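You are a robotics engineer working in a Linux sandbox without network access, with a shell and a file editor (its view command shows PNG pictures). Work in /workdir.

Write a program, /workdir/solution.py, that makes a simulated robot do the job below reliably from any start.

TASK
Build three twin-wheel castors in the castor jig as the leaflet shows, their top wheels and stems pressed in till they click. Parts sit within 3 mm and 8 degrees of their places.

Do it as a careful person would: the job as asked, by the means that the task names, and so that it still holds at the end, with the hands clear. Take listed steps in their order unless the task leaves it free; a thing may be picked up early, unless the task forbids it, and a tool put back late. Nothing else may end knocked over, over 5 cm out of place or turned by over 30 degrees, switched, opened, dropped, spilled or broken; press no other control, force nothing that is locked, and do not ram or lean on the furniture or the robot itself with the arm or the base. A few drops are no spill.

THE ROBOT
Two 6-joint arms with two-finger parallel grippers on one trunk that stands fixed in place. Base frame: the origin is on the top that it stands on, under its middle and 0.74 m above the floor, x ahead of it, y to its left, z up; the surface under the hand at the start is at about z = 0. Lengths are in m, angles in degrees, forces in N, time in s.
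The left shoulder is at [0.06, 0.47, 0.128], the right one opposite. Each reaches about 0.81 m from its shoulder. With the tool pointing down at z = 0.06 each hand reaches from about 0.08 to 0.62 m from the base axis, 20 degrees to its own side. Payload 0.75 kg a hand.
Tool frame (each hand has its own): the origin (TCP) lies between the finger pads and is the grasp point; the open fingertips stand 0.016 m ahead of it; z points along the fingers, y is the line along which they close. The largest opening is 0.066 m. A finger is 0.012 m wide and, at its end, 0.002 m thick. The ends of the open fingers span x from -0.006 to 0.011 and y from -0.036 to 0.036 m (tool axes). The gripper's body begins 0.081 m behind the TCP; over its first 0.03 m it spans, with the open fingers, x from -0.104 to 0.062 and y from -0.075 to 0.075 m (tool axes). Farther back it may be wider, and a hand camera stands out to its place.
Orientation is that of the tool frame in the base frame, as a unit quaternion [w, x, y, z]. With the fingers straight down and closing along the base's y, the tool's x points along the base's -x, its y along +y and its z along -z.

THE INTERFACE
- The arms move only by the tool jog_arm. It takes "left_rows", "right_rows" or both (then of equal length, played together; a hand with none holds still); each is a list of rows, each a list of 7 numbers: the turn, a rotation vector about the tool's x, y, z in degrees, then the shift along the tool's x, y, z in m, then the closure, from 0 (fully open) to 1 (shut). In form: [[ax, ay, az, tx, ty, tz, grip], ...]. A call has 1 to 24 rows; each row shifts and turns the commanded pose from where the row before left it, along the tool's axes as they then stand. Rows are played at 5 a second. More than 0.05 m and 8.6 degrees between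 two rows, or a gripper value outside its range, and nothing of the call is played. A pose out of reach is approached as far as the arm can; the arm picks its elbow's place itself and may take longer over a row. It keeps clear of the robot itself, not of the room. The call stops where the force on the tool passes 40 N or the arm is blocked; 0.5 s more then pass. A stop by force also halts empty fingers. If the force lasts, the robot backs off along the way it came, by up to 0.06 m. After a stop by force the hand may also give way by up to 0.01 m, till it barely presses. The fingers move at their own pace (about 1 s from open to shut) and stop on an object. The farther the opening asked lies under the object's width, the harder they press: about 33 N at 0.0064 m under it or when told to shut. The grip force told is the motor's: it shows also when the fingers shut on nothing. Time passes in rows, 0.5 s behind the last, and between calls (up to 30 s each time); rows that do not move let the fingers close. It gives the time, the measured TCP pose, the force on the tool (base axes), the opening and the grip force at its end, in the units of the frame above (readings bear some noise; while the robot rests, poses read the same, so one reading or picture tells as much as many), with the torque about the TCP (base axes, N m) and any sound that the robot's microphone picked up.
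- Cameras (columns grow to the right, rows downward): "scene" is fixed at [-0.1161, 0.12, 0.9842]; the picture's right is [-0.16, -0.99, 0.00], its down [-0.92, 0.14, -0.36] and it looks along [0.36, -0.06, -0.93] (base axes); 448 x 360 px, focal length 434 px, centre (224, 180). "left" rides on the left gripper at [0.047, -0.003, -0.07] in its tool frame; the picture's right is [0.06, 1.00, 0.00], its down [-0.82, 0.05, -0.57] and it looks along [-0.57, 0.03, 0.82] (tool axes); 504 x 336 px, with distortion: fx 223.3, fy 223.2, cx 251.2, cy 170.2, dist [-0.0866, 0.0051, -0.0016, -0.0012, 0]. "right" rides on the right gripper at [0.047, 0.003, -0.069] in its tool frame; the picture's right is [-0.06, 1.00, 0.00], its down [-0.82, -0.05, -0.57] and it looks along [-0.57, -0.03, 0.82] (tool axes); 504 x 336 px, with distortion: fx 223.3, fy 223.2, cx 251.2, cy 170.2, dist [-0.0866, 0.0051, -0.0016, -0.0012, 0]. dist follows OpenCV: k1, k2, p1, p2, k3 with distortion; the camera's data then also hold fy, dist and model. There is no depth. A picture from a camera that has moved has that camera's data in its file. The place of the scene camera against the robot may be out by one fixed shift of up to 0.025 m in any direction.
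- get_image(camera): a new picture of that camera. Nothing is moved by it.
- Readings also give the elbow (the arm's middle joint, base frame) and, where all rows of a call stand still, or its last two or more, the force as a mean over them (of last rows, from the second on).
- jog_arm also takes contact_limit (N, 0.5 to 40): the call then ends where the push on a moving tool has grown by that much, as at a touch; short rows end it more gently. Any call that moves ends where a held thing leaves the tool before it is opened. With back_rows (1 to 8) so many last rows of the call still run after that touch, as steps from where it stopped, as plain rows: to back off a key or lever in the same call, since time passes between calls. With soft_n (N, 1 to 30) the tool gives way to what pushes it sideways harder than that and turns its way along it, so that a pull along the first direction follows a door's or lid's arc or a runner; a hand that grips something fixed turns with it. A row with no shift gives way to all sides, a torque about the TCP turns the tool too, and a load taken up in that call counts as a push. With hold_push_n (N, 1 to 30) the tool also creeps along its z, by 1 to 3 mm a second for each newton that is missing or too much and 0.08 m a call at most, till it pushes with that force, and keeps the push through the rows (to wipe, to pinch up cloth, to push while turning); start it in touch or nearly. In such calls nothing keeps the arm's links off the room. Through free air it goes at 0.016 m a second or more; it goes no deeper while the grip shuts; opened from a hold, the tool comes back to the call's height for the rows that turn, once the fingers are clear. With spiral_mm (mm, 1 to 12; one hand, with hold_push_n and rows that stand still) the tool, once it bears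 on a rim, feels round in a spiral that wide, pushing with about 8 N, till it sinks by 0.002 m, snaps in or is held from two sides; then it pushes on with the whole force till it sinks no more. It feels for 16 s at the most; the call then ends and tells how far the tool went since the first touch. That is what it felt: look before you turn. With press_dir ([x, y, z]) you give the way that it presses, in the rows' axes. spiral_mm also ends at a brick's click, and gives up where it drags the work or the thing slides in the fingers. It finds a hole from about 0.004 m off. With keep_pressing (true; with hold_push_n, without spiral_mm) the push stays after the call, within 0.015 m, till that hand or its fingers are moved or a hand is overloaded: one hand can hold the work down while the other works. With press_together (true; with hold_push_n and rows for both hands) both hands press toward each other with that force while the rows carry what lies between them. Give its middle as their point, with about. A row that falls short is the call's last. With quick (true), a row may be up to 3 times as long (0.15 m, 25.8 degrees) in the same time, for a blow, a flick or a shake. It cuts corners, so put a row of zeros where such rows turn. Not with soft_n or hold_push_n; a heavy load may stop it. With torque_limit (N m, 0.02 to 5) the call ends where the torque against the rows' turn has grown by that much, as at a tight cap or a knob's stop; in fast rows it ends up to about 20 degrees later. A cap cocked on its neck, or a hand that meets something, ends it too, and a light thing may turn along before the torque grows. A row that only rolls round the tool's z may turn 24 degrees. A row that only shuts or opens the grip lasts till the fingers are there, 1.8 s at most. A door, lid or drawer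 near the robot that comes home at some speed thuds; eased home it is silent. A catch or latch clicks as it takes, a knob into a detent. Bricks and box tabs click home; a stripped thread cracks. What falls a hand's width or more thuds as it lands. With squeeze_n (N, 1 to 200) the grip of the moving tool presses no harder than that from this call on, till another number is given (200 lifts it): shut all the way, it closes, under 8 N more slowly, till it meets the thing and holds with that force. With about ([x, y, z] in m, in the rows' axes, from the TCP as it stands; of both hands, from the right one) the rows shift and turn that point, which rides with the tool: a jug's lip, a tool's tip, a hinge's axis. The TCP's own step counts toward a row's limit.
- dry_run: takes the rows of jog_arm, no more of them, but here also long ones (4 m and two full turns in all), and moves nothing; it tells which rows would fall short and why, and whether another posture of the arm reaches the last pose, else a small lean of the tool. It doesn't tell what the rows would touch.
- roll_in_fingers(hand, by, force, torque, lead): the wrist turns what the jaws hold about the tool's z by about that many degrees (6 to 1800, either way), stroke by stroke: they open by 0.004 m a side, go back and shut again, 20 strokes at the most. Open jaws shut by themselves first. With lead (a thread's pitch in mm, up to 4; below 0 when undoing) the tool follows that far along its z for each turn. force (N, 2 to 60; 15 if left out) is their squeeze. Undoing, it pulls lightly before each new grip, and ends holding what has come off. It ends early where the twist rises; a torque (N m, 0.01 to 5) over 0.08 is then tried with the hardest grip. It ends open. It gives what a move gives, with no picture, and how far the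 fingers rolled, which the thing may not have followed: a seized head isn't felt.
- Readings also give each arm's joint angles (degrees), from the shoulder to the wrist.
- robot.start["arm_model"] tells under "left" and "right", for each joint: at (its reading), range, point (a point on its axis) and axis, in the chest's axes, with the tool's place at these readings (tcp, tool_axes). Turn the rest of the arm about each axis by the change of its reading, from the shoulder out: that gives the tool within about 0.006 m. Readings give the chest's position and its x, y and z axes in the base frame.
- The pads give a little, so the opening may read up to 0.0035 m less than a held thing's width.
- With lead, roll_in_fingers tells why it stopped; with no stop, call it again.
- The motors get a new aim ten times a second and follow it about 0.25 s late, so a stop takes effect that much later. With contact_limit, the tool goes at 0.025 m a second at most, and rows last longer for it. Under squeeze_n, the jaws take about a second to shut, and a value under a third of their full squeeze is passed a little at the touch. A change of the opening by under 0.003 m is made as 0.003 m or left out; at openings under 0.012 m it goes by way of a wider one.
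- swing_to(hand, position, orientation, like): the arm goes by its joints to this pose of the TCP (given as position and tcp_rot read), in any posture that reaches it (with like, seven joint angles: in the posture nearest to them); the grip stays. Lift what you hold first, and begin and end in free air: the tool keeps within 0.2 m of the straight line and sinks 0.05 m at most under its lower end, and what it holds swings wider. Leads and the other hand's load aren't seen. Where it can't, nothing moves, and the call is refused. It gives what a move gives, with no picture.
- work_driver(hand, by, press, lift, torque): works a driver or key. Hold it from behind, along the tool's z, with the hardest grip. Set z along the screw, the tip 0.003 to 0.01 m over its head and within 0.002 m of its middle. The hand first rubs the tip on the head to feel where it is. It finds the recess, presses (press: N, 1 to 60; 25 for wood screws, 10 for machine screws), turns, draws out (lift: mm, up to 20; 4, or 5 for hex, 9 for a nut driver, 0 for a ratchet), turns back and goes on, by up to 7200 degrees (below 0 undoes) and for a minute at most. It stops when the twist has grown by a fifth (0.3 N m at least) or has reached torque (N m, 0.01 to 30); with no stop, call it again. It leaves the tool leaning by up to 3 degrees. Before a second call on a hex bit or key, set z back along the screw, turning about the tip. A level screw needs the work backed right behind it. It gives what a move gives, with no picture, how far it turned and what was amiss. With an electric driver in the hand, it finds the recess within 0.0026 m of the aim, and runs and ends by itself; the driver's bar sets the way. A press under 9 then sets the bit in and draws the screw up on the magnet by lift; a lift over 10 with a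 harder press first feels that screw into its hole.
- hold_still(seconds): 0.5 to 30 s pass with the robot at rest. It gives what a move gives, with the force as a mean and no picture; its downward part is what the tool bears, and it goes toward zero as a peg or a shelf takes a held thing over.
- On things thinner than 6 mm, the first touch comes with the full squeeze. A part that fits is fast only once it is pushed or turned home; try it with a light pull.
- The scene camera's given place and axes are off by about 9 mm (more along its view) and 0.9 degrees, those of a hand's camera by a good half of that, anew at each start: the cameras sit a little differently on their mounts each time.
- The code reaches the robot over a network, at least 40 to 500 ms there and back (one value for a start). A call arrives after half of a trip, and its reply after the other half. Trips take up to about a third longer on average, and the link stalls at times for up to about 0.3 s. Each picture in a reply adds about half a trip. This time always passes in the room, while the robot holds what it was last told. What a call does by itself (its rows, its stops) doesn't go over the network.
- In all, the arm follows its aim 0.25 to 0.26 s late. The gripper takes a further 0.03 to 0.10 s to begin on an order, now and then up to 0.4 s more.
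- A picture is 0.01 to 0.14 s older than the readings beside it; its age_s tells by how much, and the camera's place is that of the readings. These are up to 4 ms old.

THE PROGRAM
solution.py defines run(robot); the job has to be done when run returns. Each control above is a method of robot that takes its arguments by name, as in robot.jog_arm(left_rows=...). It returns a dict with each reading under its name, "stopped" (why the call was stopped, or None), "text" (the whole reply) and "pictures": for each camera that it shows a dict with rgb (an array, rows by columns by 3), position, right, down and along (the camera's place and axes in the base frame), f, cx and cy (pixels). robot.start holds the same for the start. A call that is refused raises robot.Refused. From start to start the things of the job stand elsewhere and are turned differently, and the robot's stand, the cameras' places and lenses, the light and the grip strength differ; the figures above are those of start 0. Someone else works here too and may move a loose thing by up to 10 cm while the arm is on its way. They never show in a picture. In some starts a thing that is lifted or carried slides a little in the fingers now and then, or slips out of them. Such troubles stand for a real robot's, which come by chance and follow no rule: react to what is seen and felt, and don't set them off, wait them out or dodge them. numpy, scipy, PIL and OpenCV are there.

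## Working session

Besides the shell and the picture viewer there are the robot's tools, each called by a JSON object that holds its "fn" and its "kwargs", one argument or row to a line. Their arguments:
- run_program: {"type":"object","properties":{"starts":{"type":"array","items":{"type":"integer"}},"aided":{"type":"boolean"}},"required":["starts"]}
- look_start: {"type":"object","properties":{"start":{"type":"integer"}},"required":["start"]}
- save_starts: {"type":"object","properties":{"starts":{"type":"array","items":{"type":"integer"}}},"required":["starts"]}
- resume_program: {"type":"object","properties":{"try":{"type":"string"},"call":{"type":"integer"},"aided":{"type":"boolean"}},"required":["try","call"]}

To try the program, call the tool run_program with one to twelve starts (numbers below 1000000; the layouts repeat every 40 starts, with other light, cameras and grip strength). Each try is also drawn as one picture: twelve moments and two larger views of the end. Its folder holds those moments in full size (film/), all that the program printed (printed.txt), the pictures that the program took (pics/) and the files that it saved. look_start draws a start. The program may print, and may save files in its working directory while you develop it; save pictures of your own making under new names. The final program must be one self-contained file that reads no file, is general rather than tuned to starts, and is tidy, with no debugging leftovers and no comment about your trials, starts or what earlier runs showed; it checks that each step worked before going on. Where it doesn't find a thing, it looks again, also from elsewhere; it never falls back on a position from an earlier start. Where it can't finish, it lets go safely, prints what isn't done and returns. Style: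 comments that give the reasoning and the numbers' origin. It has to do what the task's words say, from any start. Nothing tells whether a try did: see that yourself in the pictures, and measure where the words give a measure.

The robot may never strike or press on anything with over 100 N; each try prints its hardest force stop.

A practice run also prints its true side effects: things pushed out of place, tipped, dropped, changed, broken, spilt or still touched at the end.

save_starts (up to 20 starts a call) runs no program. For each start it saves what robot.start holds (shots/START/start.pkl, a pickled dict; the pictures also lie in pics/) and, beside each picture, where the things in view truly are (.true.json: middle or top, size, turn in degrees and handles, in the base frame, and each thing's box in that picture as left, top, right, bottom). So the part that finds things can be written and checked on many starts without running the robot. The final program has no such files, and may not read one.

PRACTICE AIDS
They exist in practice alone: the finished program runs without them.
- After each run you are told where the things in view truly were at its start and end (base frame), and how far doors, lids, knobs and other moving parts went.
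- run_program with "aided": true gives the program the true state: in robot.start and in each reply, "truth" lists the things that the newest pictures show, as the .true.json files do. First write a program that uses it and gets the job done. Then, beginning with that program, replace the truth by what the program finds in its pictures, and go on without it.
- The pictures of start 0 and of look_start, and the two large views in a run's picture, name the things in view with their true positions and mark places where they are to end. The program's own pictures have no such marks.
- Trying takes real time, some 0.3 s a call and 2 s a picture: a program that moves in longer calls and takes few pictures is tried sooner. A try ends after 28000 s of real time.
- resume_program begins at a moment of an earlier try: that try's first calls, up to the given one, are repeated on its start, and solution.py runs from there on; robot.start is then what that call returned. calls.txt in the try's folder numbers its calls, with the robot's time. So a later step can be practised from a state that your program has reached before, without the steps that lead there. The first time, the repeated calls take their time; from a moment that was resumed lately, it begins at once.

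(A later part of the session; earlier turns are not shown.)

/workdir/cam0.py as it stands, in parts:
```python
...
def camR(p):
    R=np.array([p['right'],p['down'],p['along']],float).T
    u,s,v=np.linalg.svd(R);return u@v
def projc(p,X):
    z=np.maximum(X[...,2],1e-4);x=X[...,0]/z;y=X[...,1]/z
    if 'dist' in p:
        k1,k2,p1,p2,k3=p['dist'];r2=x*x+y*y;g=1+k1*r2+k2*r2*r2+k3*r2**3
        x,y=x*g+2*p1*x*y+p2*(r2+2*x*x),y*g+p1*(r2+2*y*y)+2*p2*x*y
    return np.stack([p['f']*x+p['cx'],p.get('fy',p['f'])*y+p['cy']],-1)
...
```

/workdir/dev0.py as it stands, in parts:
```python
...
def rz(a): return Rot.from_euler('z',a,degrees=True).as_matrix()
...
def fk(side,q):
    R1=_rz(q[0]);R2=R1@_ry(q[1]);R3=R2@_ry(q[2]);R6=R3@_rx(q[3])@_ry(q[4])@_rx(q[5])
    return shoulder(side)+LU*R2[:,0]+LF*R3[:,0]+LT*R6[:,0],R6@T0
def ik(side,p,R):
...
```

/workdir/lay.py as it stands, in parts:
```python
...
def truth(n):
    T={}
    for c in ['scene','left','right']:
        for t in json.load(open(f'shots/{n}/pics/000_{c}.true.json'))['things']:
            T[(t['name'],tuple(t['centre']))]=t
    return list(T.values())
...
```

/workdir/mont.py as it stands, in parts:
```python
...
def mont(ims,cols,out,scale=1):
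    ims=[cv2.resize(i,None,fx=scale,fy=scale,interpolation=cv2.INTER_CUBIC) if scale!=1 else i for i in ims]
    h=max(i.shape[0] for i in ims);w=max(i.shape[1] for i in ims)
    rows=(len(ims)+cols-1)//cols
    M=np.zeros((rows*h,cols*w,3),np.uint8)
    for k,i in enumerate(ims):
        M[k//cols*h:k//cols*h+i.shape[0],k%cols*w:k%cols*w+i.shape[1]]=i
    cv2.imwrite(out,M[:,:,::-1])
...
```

View /workdir/v/a.png

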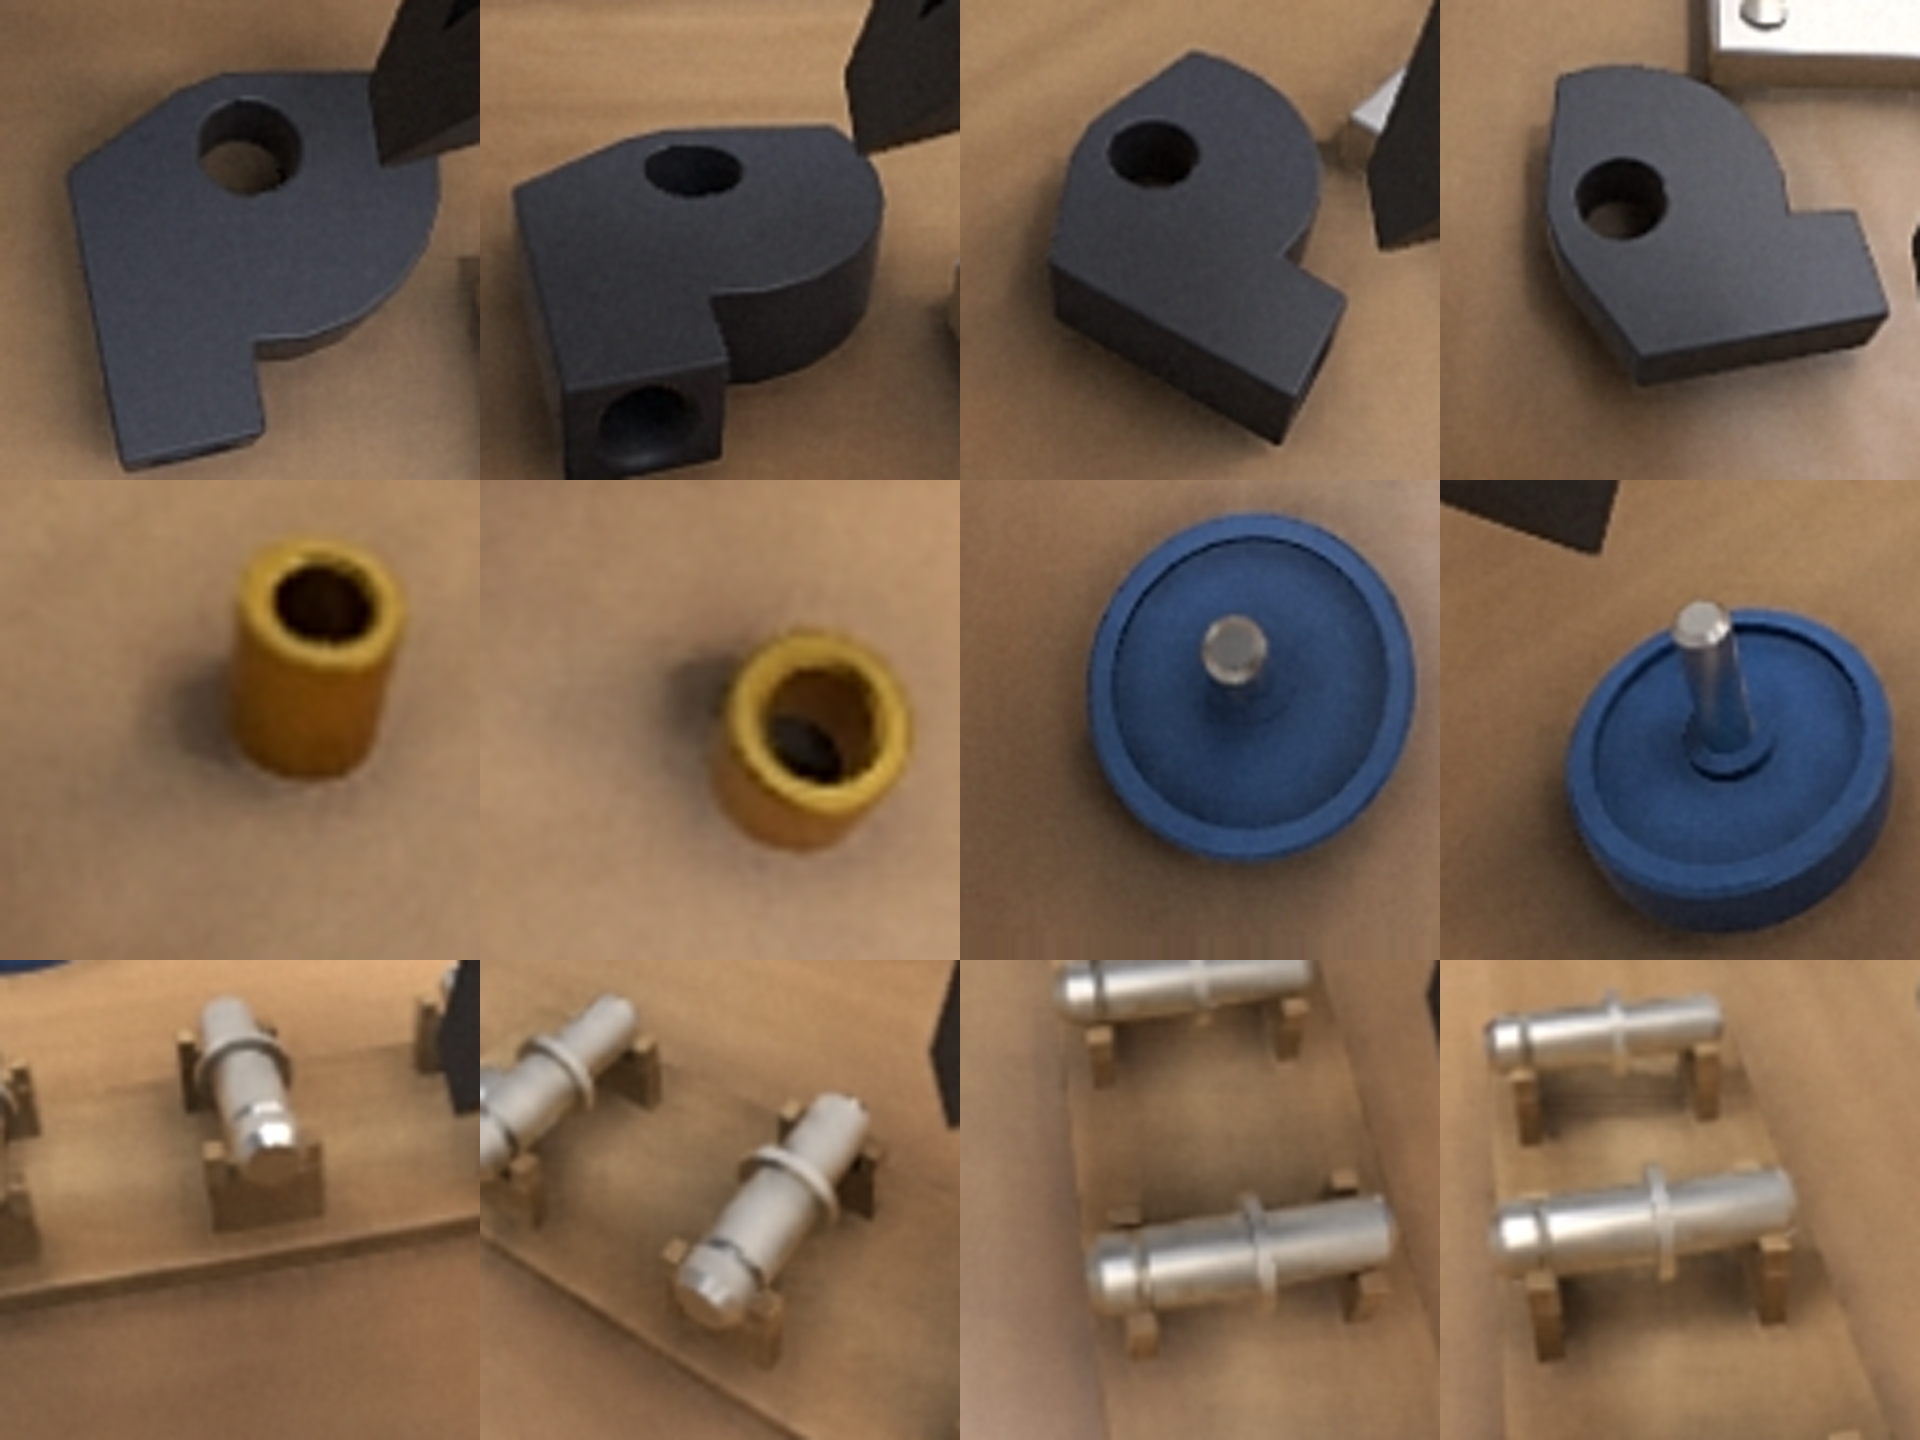

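View /workdir/v/b.png

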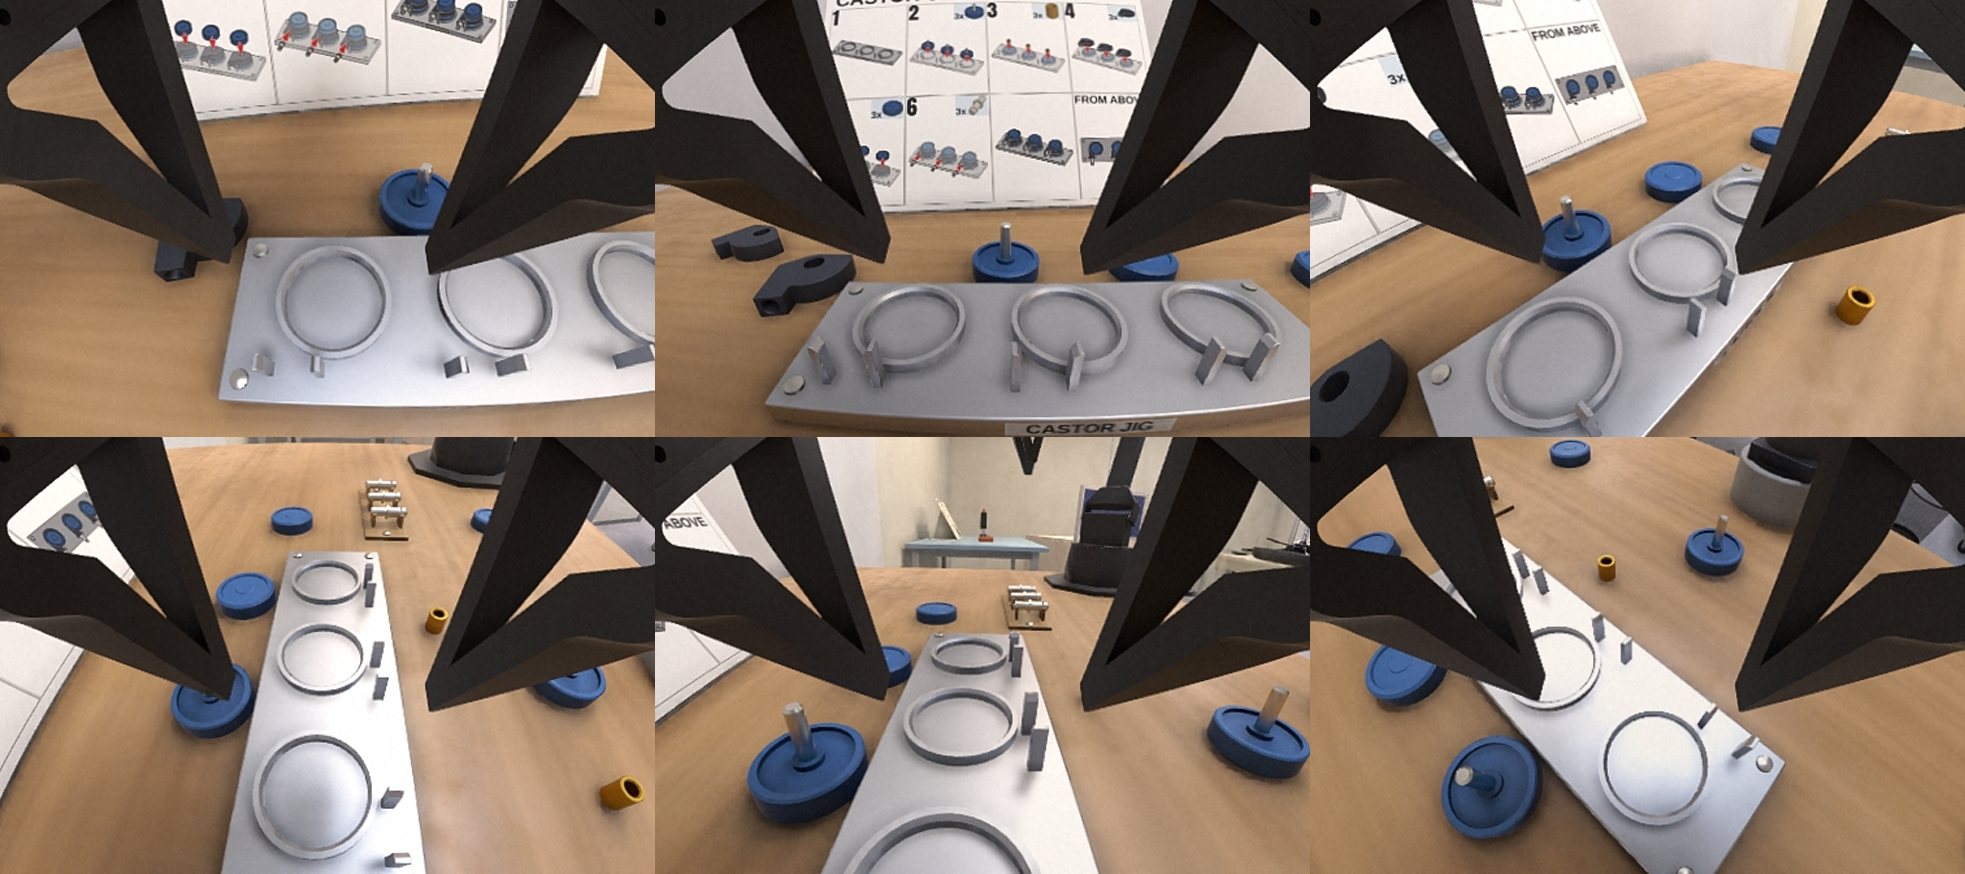

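```bash
cd /workdir && cat > cal0.py <<'E'
from dev0 import *;from mont import *;from cam0 import *;from lay import truth
from scipy.optimize import least_squares
L=pickle.load(open('runs/005_start0/log.pkl','rb'))
T=truth(0)
CAM={'left':(np.array([.047,-.003,-.070]),np.array([[.0600,-.8166,-.5741],[.9982,.0490,.0345],[0,-.5751,.8181]])),
     'right':(np.array([.047,.003,-.070]),np.array([[-.0600,-.8166,-.5741],[.9982,-.0490,-.0345],[0,-.5751,.8181]]))}
def campose(side,q,x):
    m2=np.cos(q[1]+q[2]);tip=fk(side,q)[1][:,2]@[np.cos(q[0]),np.sin(q[0]),0]
    dq=x[:6]+np.array([0,x[6]*(np.cos(q[1])+.5*m2+.15*tip-1),x[7]*(m2+.3*tip-1),0,x[8]*tip,0])
    p,R=fk(side,q+dq);t,Rc=CAM[side]
    return p+R@(t+x[9:12]),R@Rc@Rot.from_rotvec(x[12:15]).as_matrix()
if __name__=='__main__':
  out={}
  for side in('left','right'):
    obs=[]
    for i,e in enumerate(L):
        if e['side']!=side: continue
        p=e['r']['pictures'][side];im=p['rgb'].astype(float)
        R=camR(p)@CAM[side][1].T;q=ik(side,p['position']-R@CAM[side][0],R)
        B=[]
        for m,names in(((im[...,2]>1.5*im[...,0]+10),('axle wheel','snap wheel')),((im[...,2]<.25*im[...,0])&(im[...,0]>70),('brass bush',))):
            for c in cv2.findContours(m.astype(np.uint8),0,1)[0]:
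                h=cv2.convexHull(c);M=cv2.moments(h)
                if M['m00']>40: B.append((np.array([M['m10'],M['m01']])/M['m00'],np.array([t['centre'][:2]+[.007] for t in T if t['name'] in names])))
        obs.append((i,p,q,B))
    def res(x):
        r=[]
        for i,p,q,B in obs:
            if 3<i<38: continue
            c,R=campose(side,q,x)
            for u,X in B:
                d=projc(p,(X-c)@R)-u;r+=list(d[np.argmin((d*d).sum(1))].clip(-100,100))
        return np.r_[r,x/np.r_[[.05]*9,[.01]*3,[.01]*3]]
    x=np.zeros(15)
    for fs in(10,3,1): x=least_squares(res,x,loss='cauchy',f_scale=fs,x_scale=.01).x
    print(side,np.degrees(x[:9]).round(2),x[9:12]*1e3,np.degrees(x[12:]),np.median(abs(res(x))))
    for i,p,q,B in obs: out[i]=(*campose(side,q,x),q)
  pickle.dump(out,open('poses0.pkl','wb'))
E
python3 cal0.py; python3 -c "
from cal0 import *
P=pickle.load(open('poses0.pkl','rb'))
def pic(i):
    e=L[i];p=dict(e['r']['pictures'][e['cam']]);c,R,q=P[i];p.update(position=c,right=R[:,0],down=R[:,1],along=R[:,2]);return p
ims=[]
for i in(39,46,70):
    im=top(pic(i),.25,.37,-.16,.22,.0002,.012)
    for x in np.arange(.26,.37,.01): im[int(round((.37-x)/.0002)),::5]=(255,0,0);cv2.putText(im,'%d'%round(x*1e3),(0,int((.37-x)/.0002)),0,.4,(255,255,0))
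    for y in np.arange(-.15,.22,.01): im[::5,int(round((.22-y)/.0002))]=(255,0,0);cv2.putText(im,'%d'%round(y*1e3),(int((.22-y)/.0002),12),0,.4,(255,255,0))
    ims.append(im)
mont(ims,1,'v/a.png')
"
```

```text
left [-0.31  1.12 -0.6   2.01  1.    0.85 -0.43  1.97 -0.49] [-1.4721  1.0701 -6.107 ] [ 1.0641 -0.0254  0.0171] 4.8433754794835835
right [ 0.24 -0.91  1.88  2.28 -3.72  4.39  0.77  0.17 -0.64] [  3.1635   0.6126 -10.2678] [-0.1038 -0.0924 -0.0005] 1.3039267595426622
```

View /workdir/v/a.png

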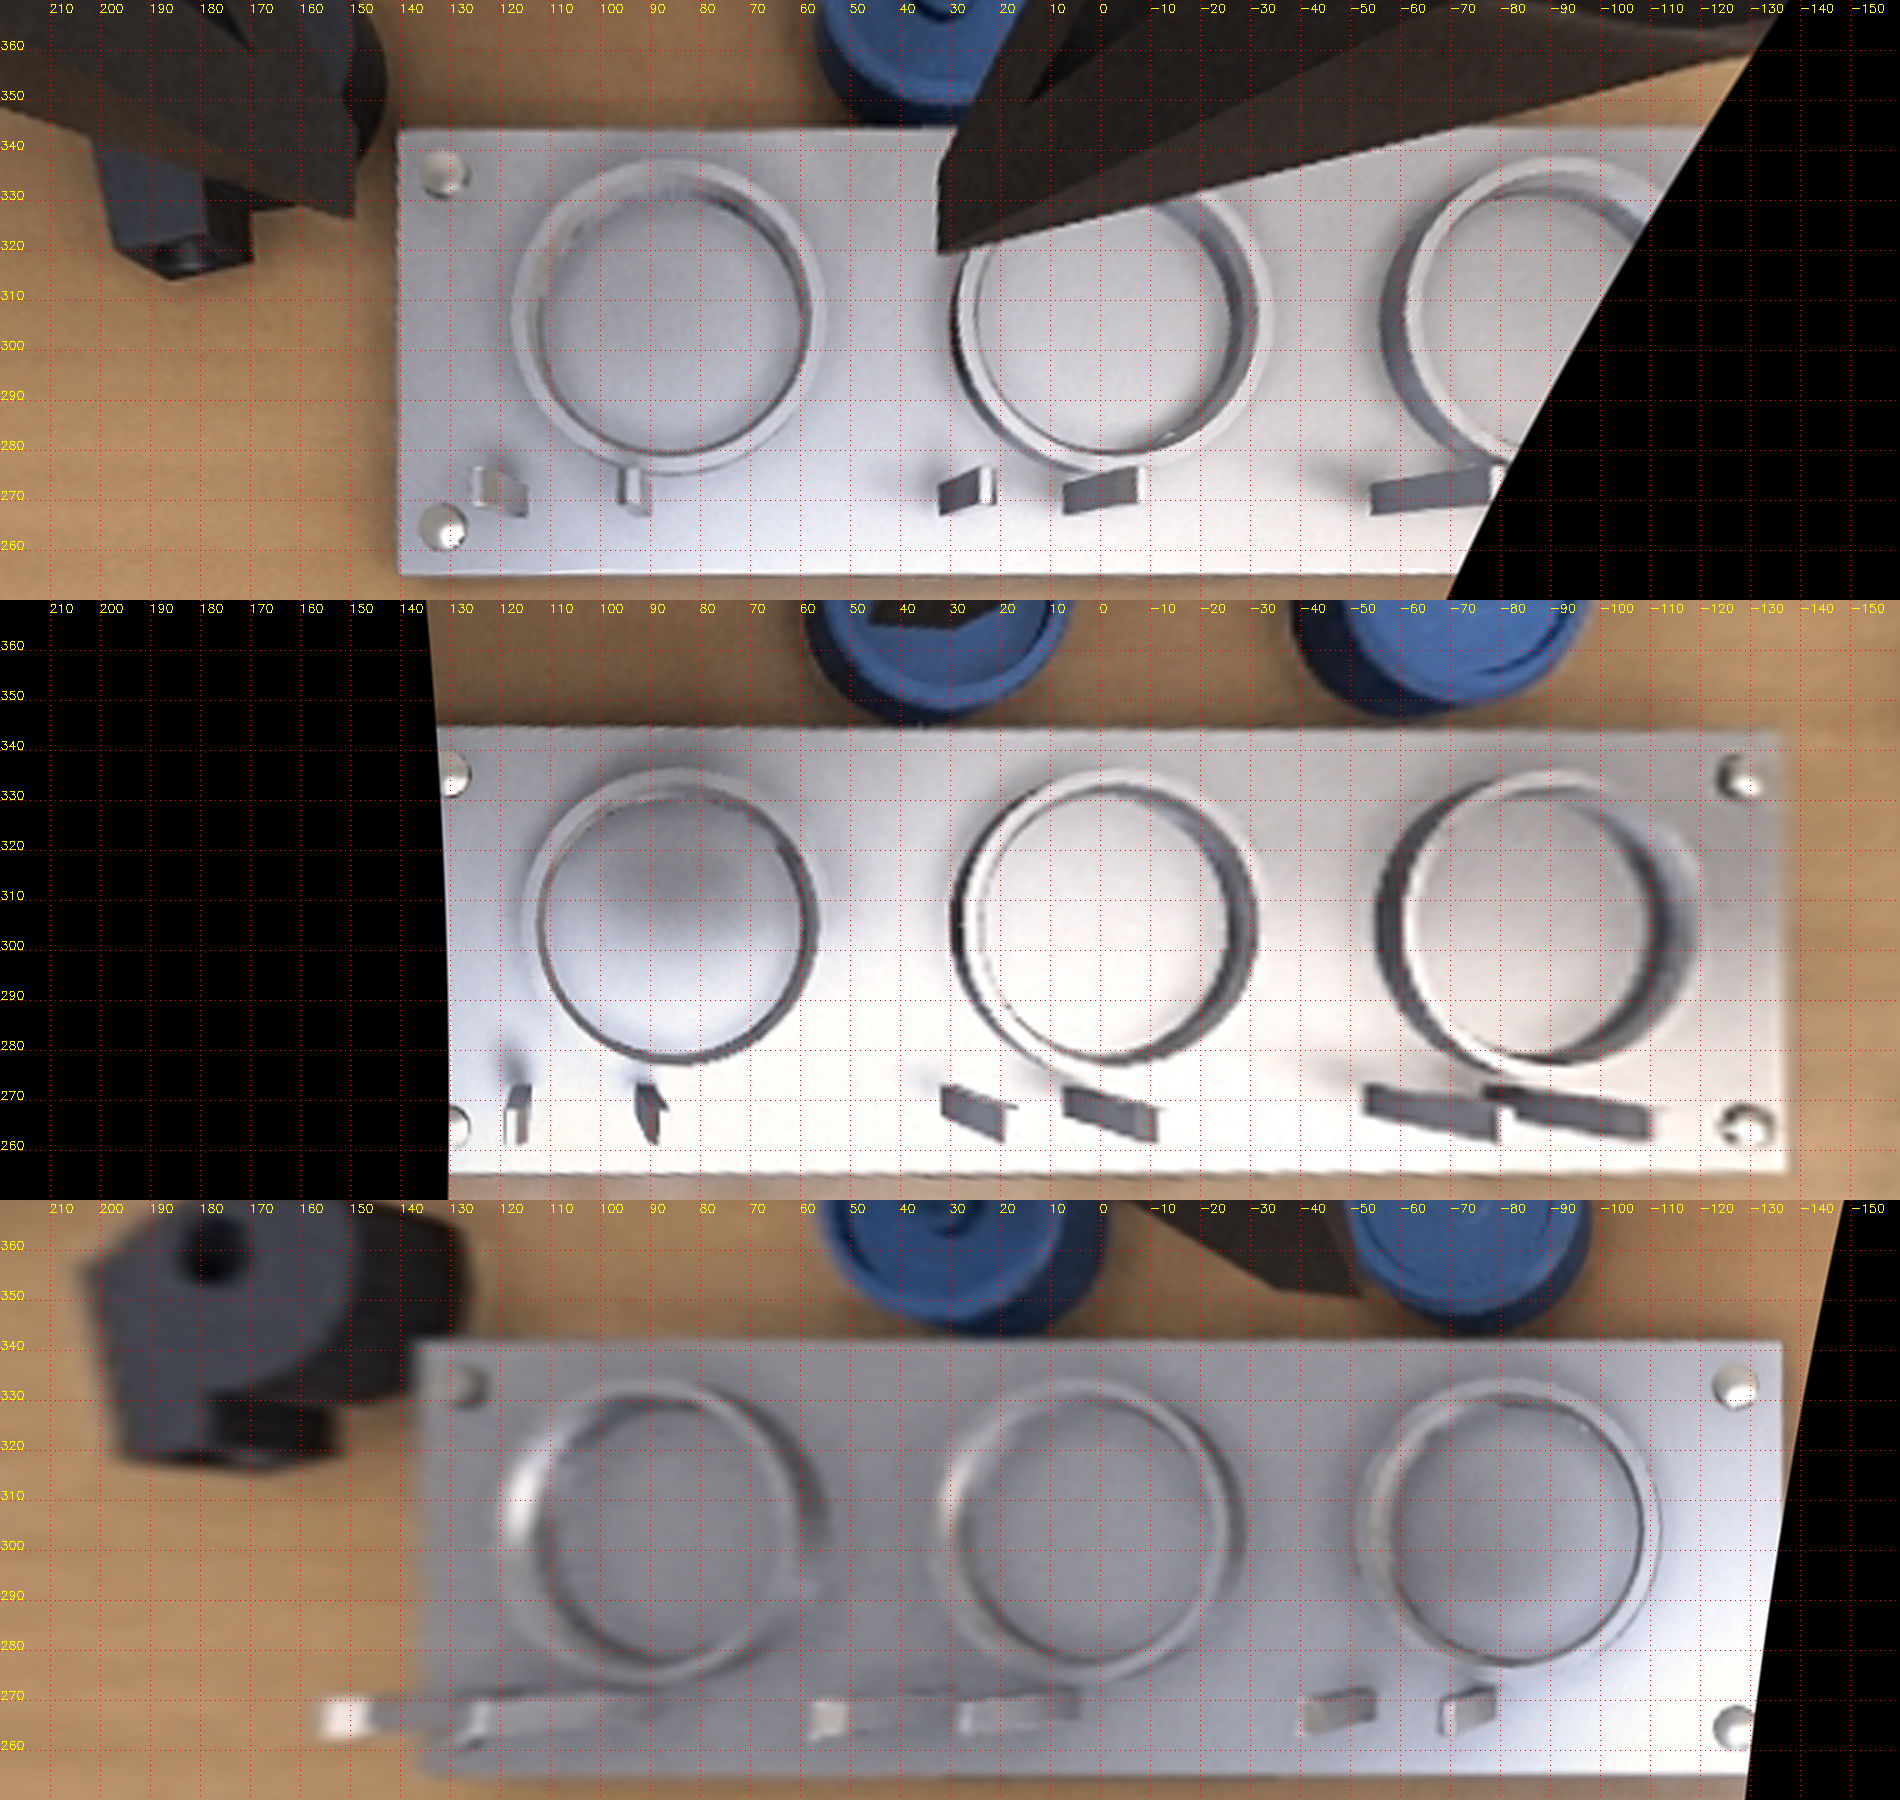

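```bash
cd /workdir && cat > grid.py <<'E'
from cal0 import *
def gridtop(p,x0,x1,y0,y1,res,z):
    im=top(p,x0,x1,y0,y1,res,z)
    for x in np.arange(x0+.01,x1-.001,.01): im[int(round((x1-x)/res)),::5]=(255,0,0);cv2.putText(im,'%d'%round(x*1e3),(0,int((x1-x)/res)),0,.4,(255,255,0))
    for y in np.arange(y0+.01,y1-.001,.01): im[::5,int(round((y1-y)/res))]=(255,0,0);cv2.putText(im,'%d'%round(y*1e3),(int((y1-y)/res),12),0,.4,(255,255,0))
    return im
E
python3 -c "
from grid import *
P=pickle.load(open('poses0.pkl','rb'))
def pic(i,o=np.zeros(3),Q=np.eye(3)):
    e=L[i];p=dict(e['r']['pictures'][e['cam']]);c,R,q=P[i];R=Q.T@R;p.update(position=Q.T@(c-o),right=R[:,0],down=R[:,1],along=R[:,2]);return p
a=np.hstack([gridtop(pic(i,np.array([.349,.171,0]),rz(12)),-.04,.04,-.04,.04,.000125,.016) for i in(51,54)])
b=gridtop(pic(62),.2,.28,-.34,-.18,.000125,.021)
c=gridtop(pic(62),.2,.28,-.34,-.18,.000125,.004)
mont([a,b],1,'v/a.png')
mont([np.rot90(L[i]['r']['pictures'][L[i]['cam']]['rgb'],2).astype(float).__pow__(.6).__mul__(255**.4).astype(np.uint8) for i in(80,78)],1,'v/b.png',3)
"
```

```text
(no output)
```

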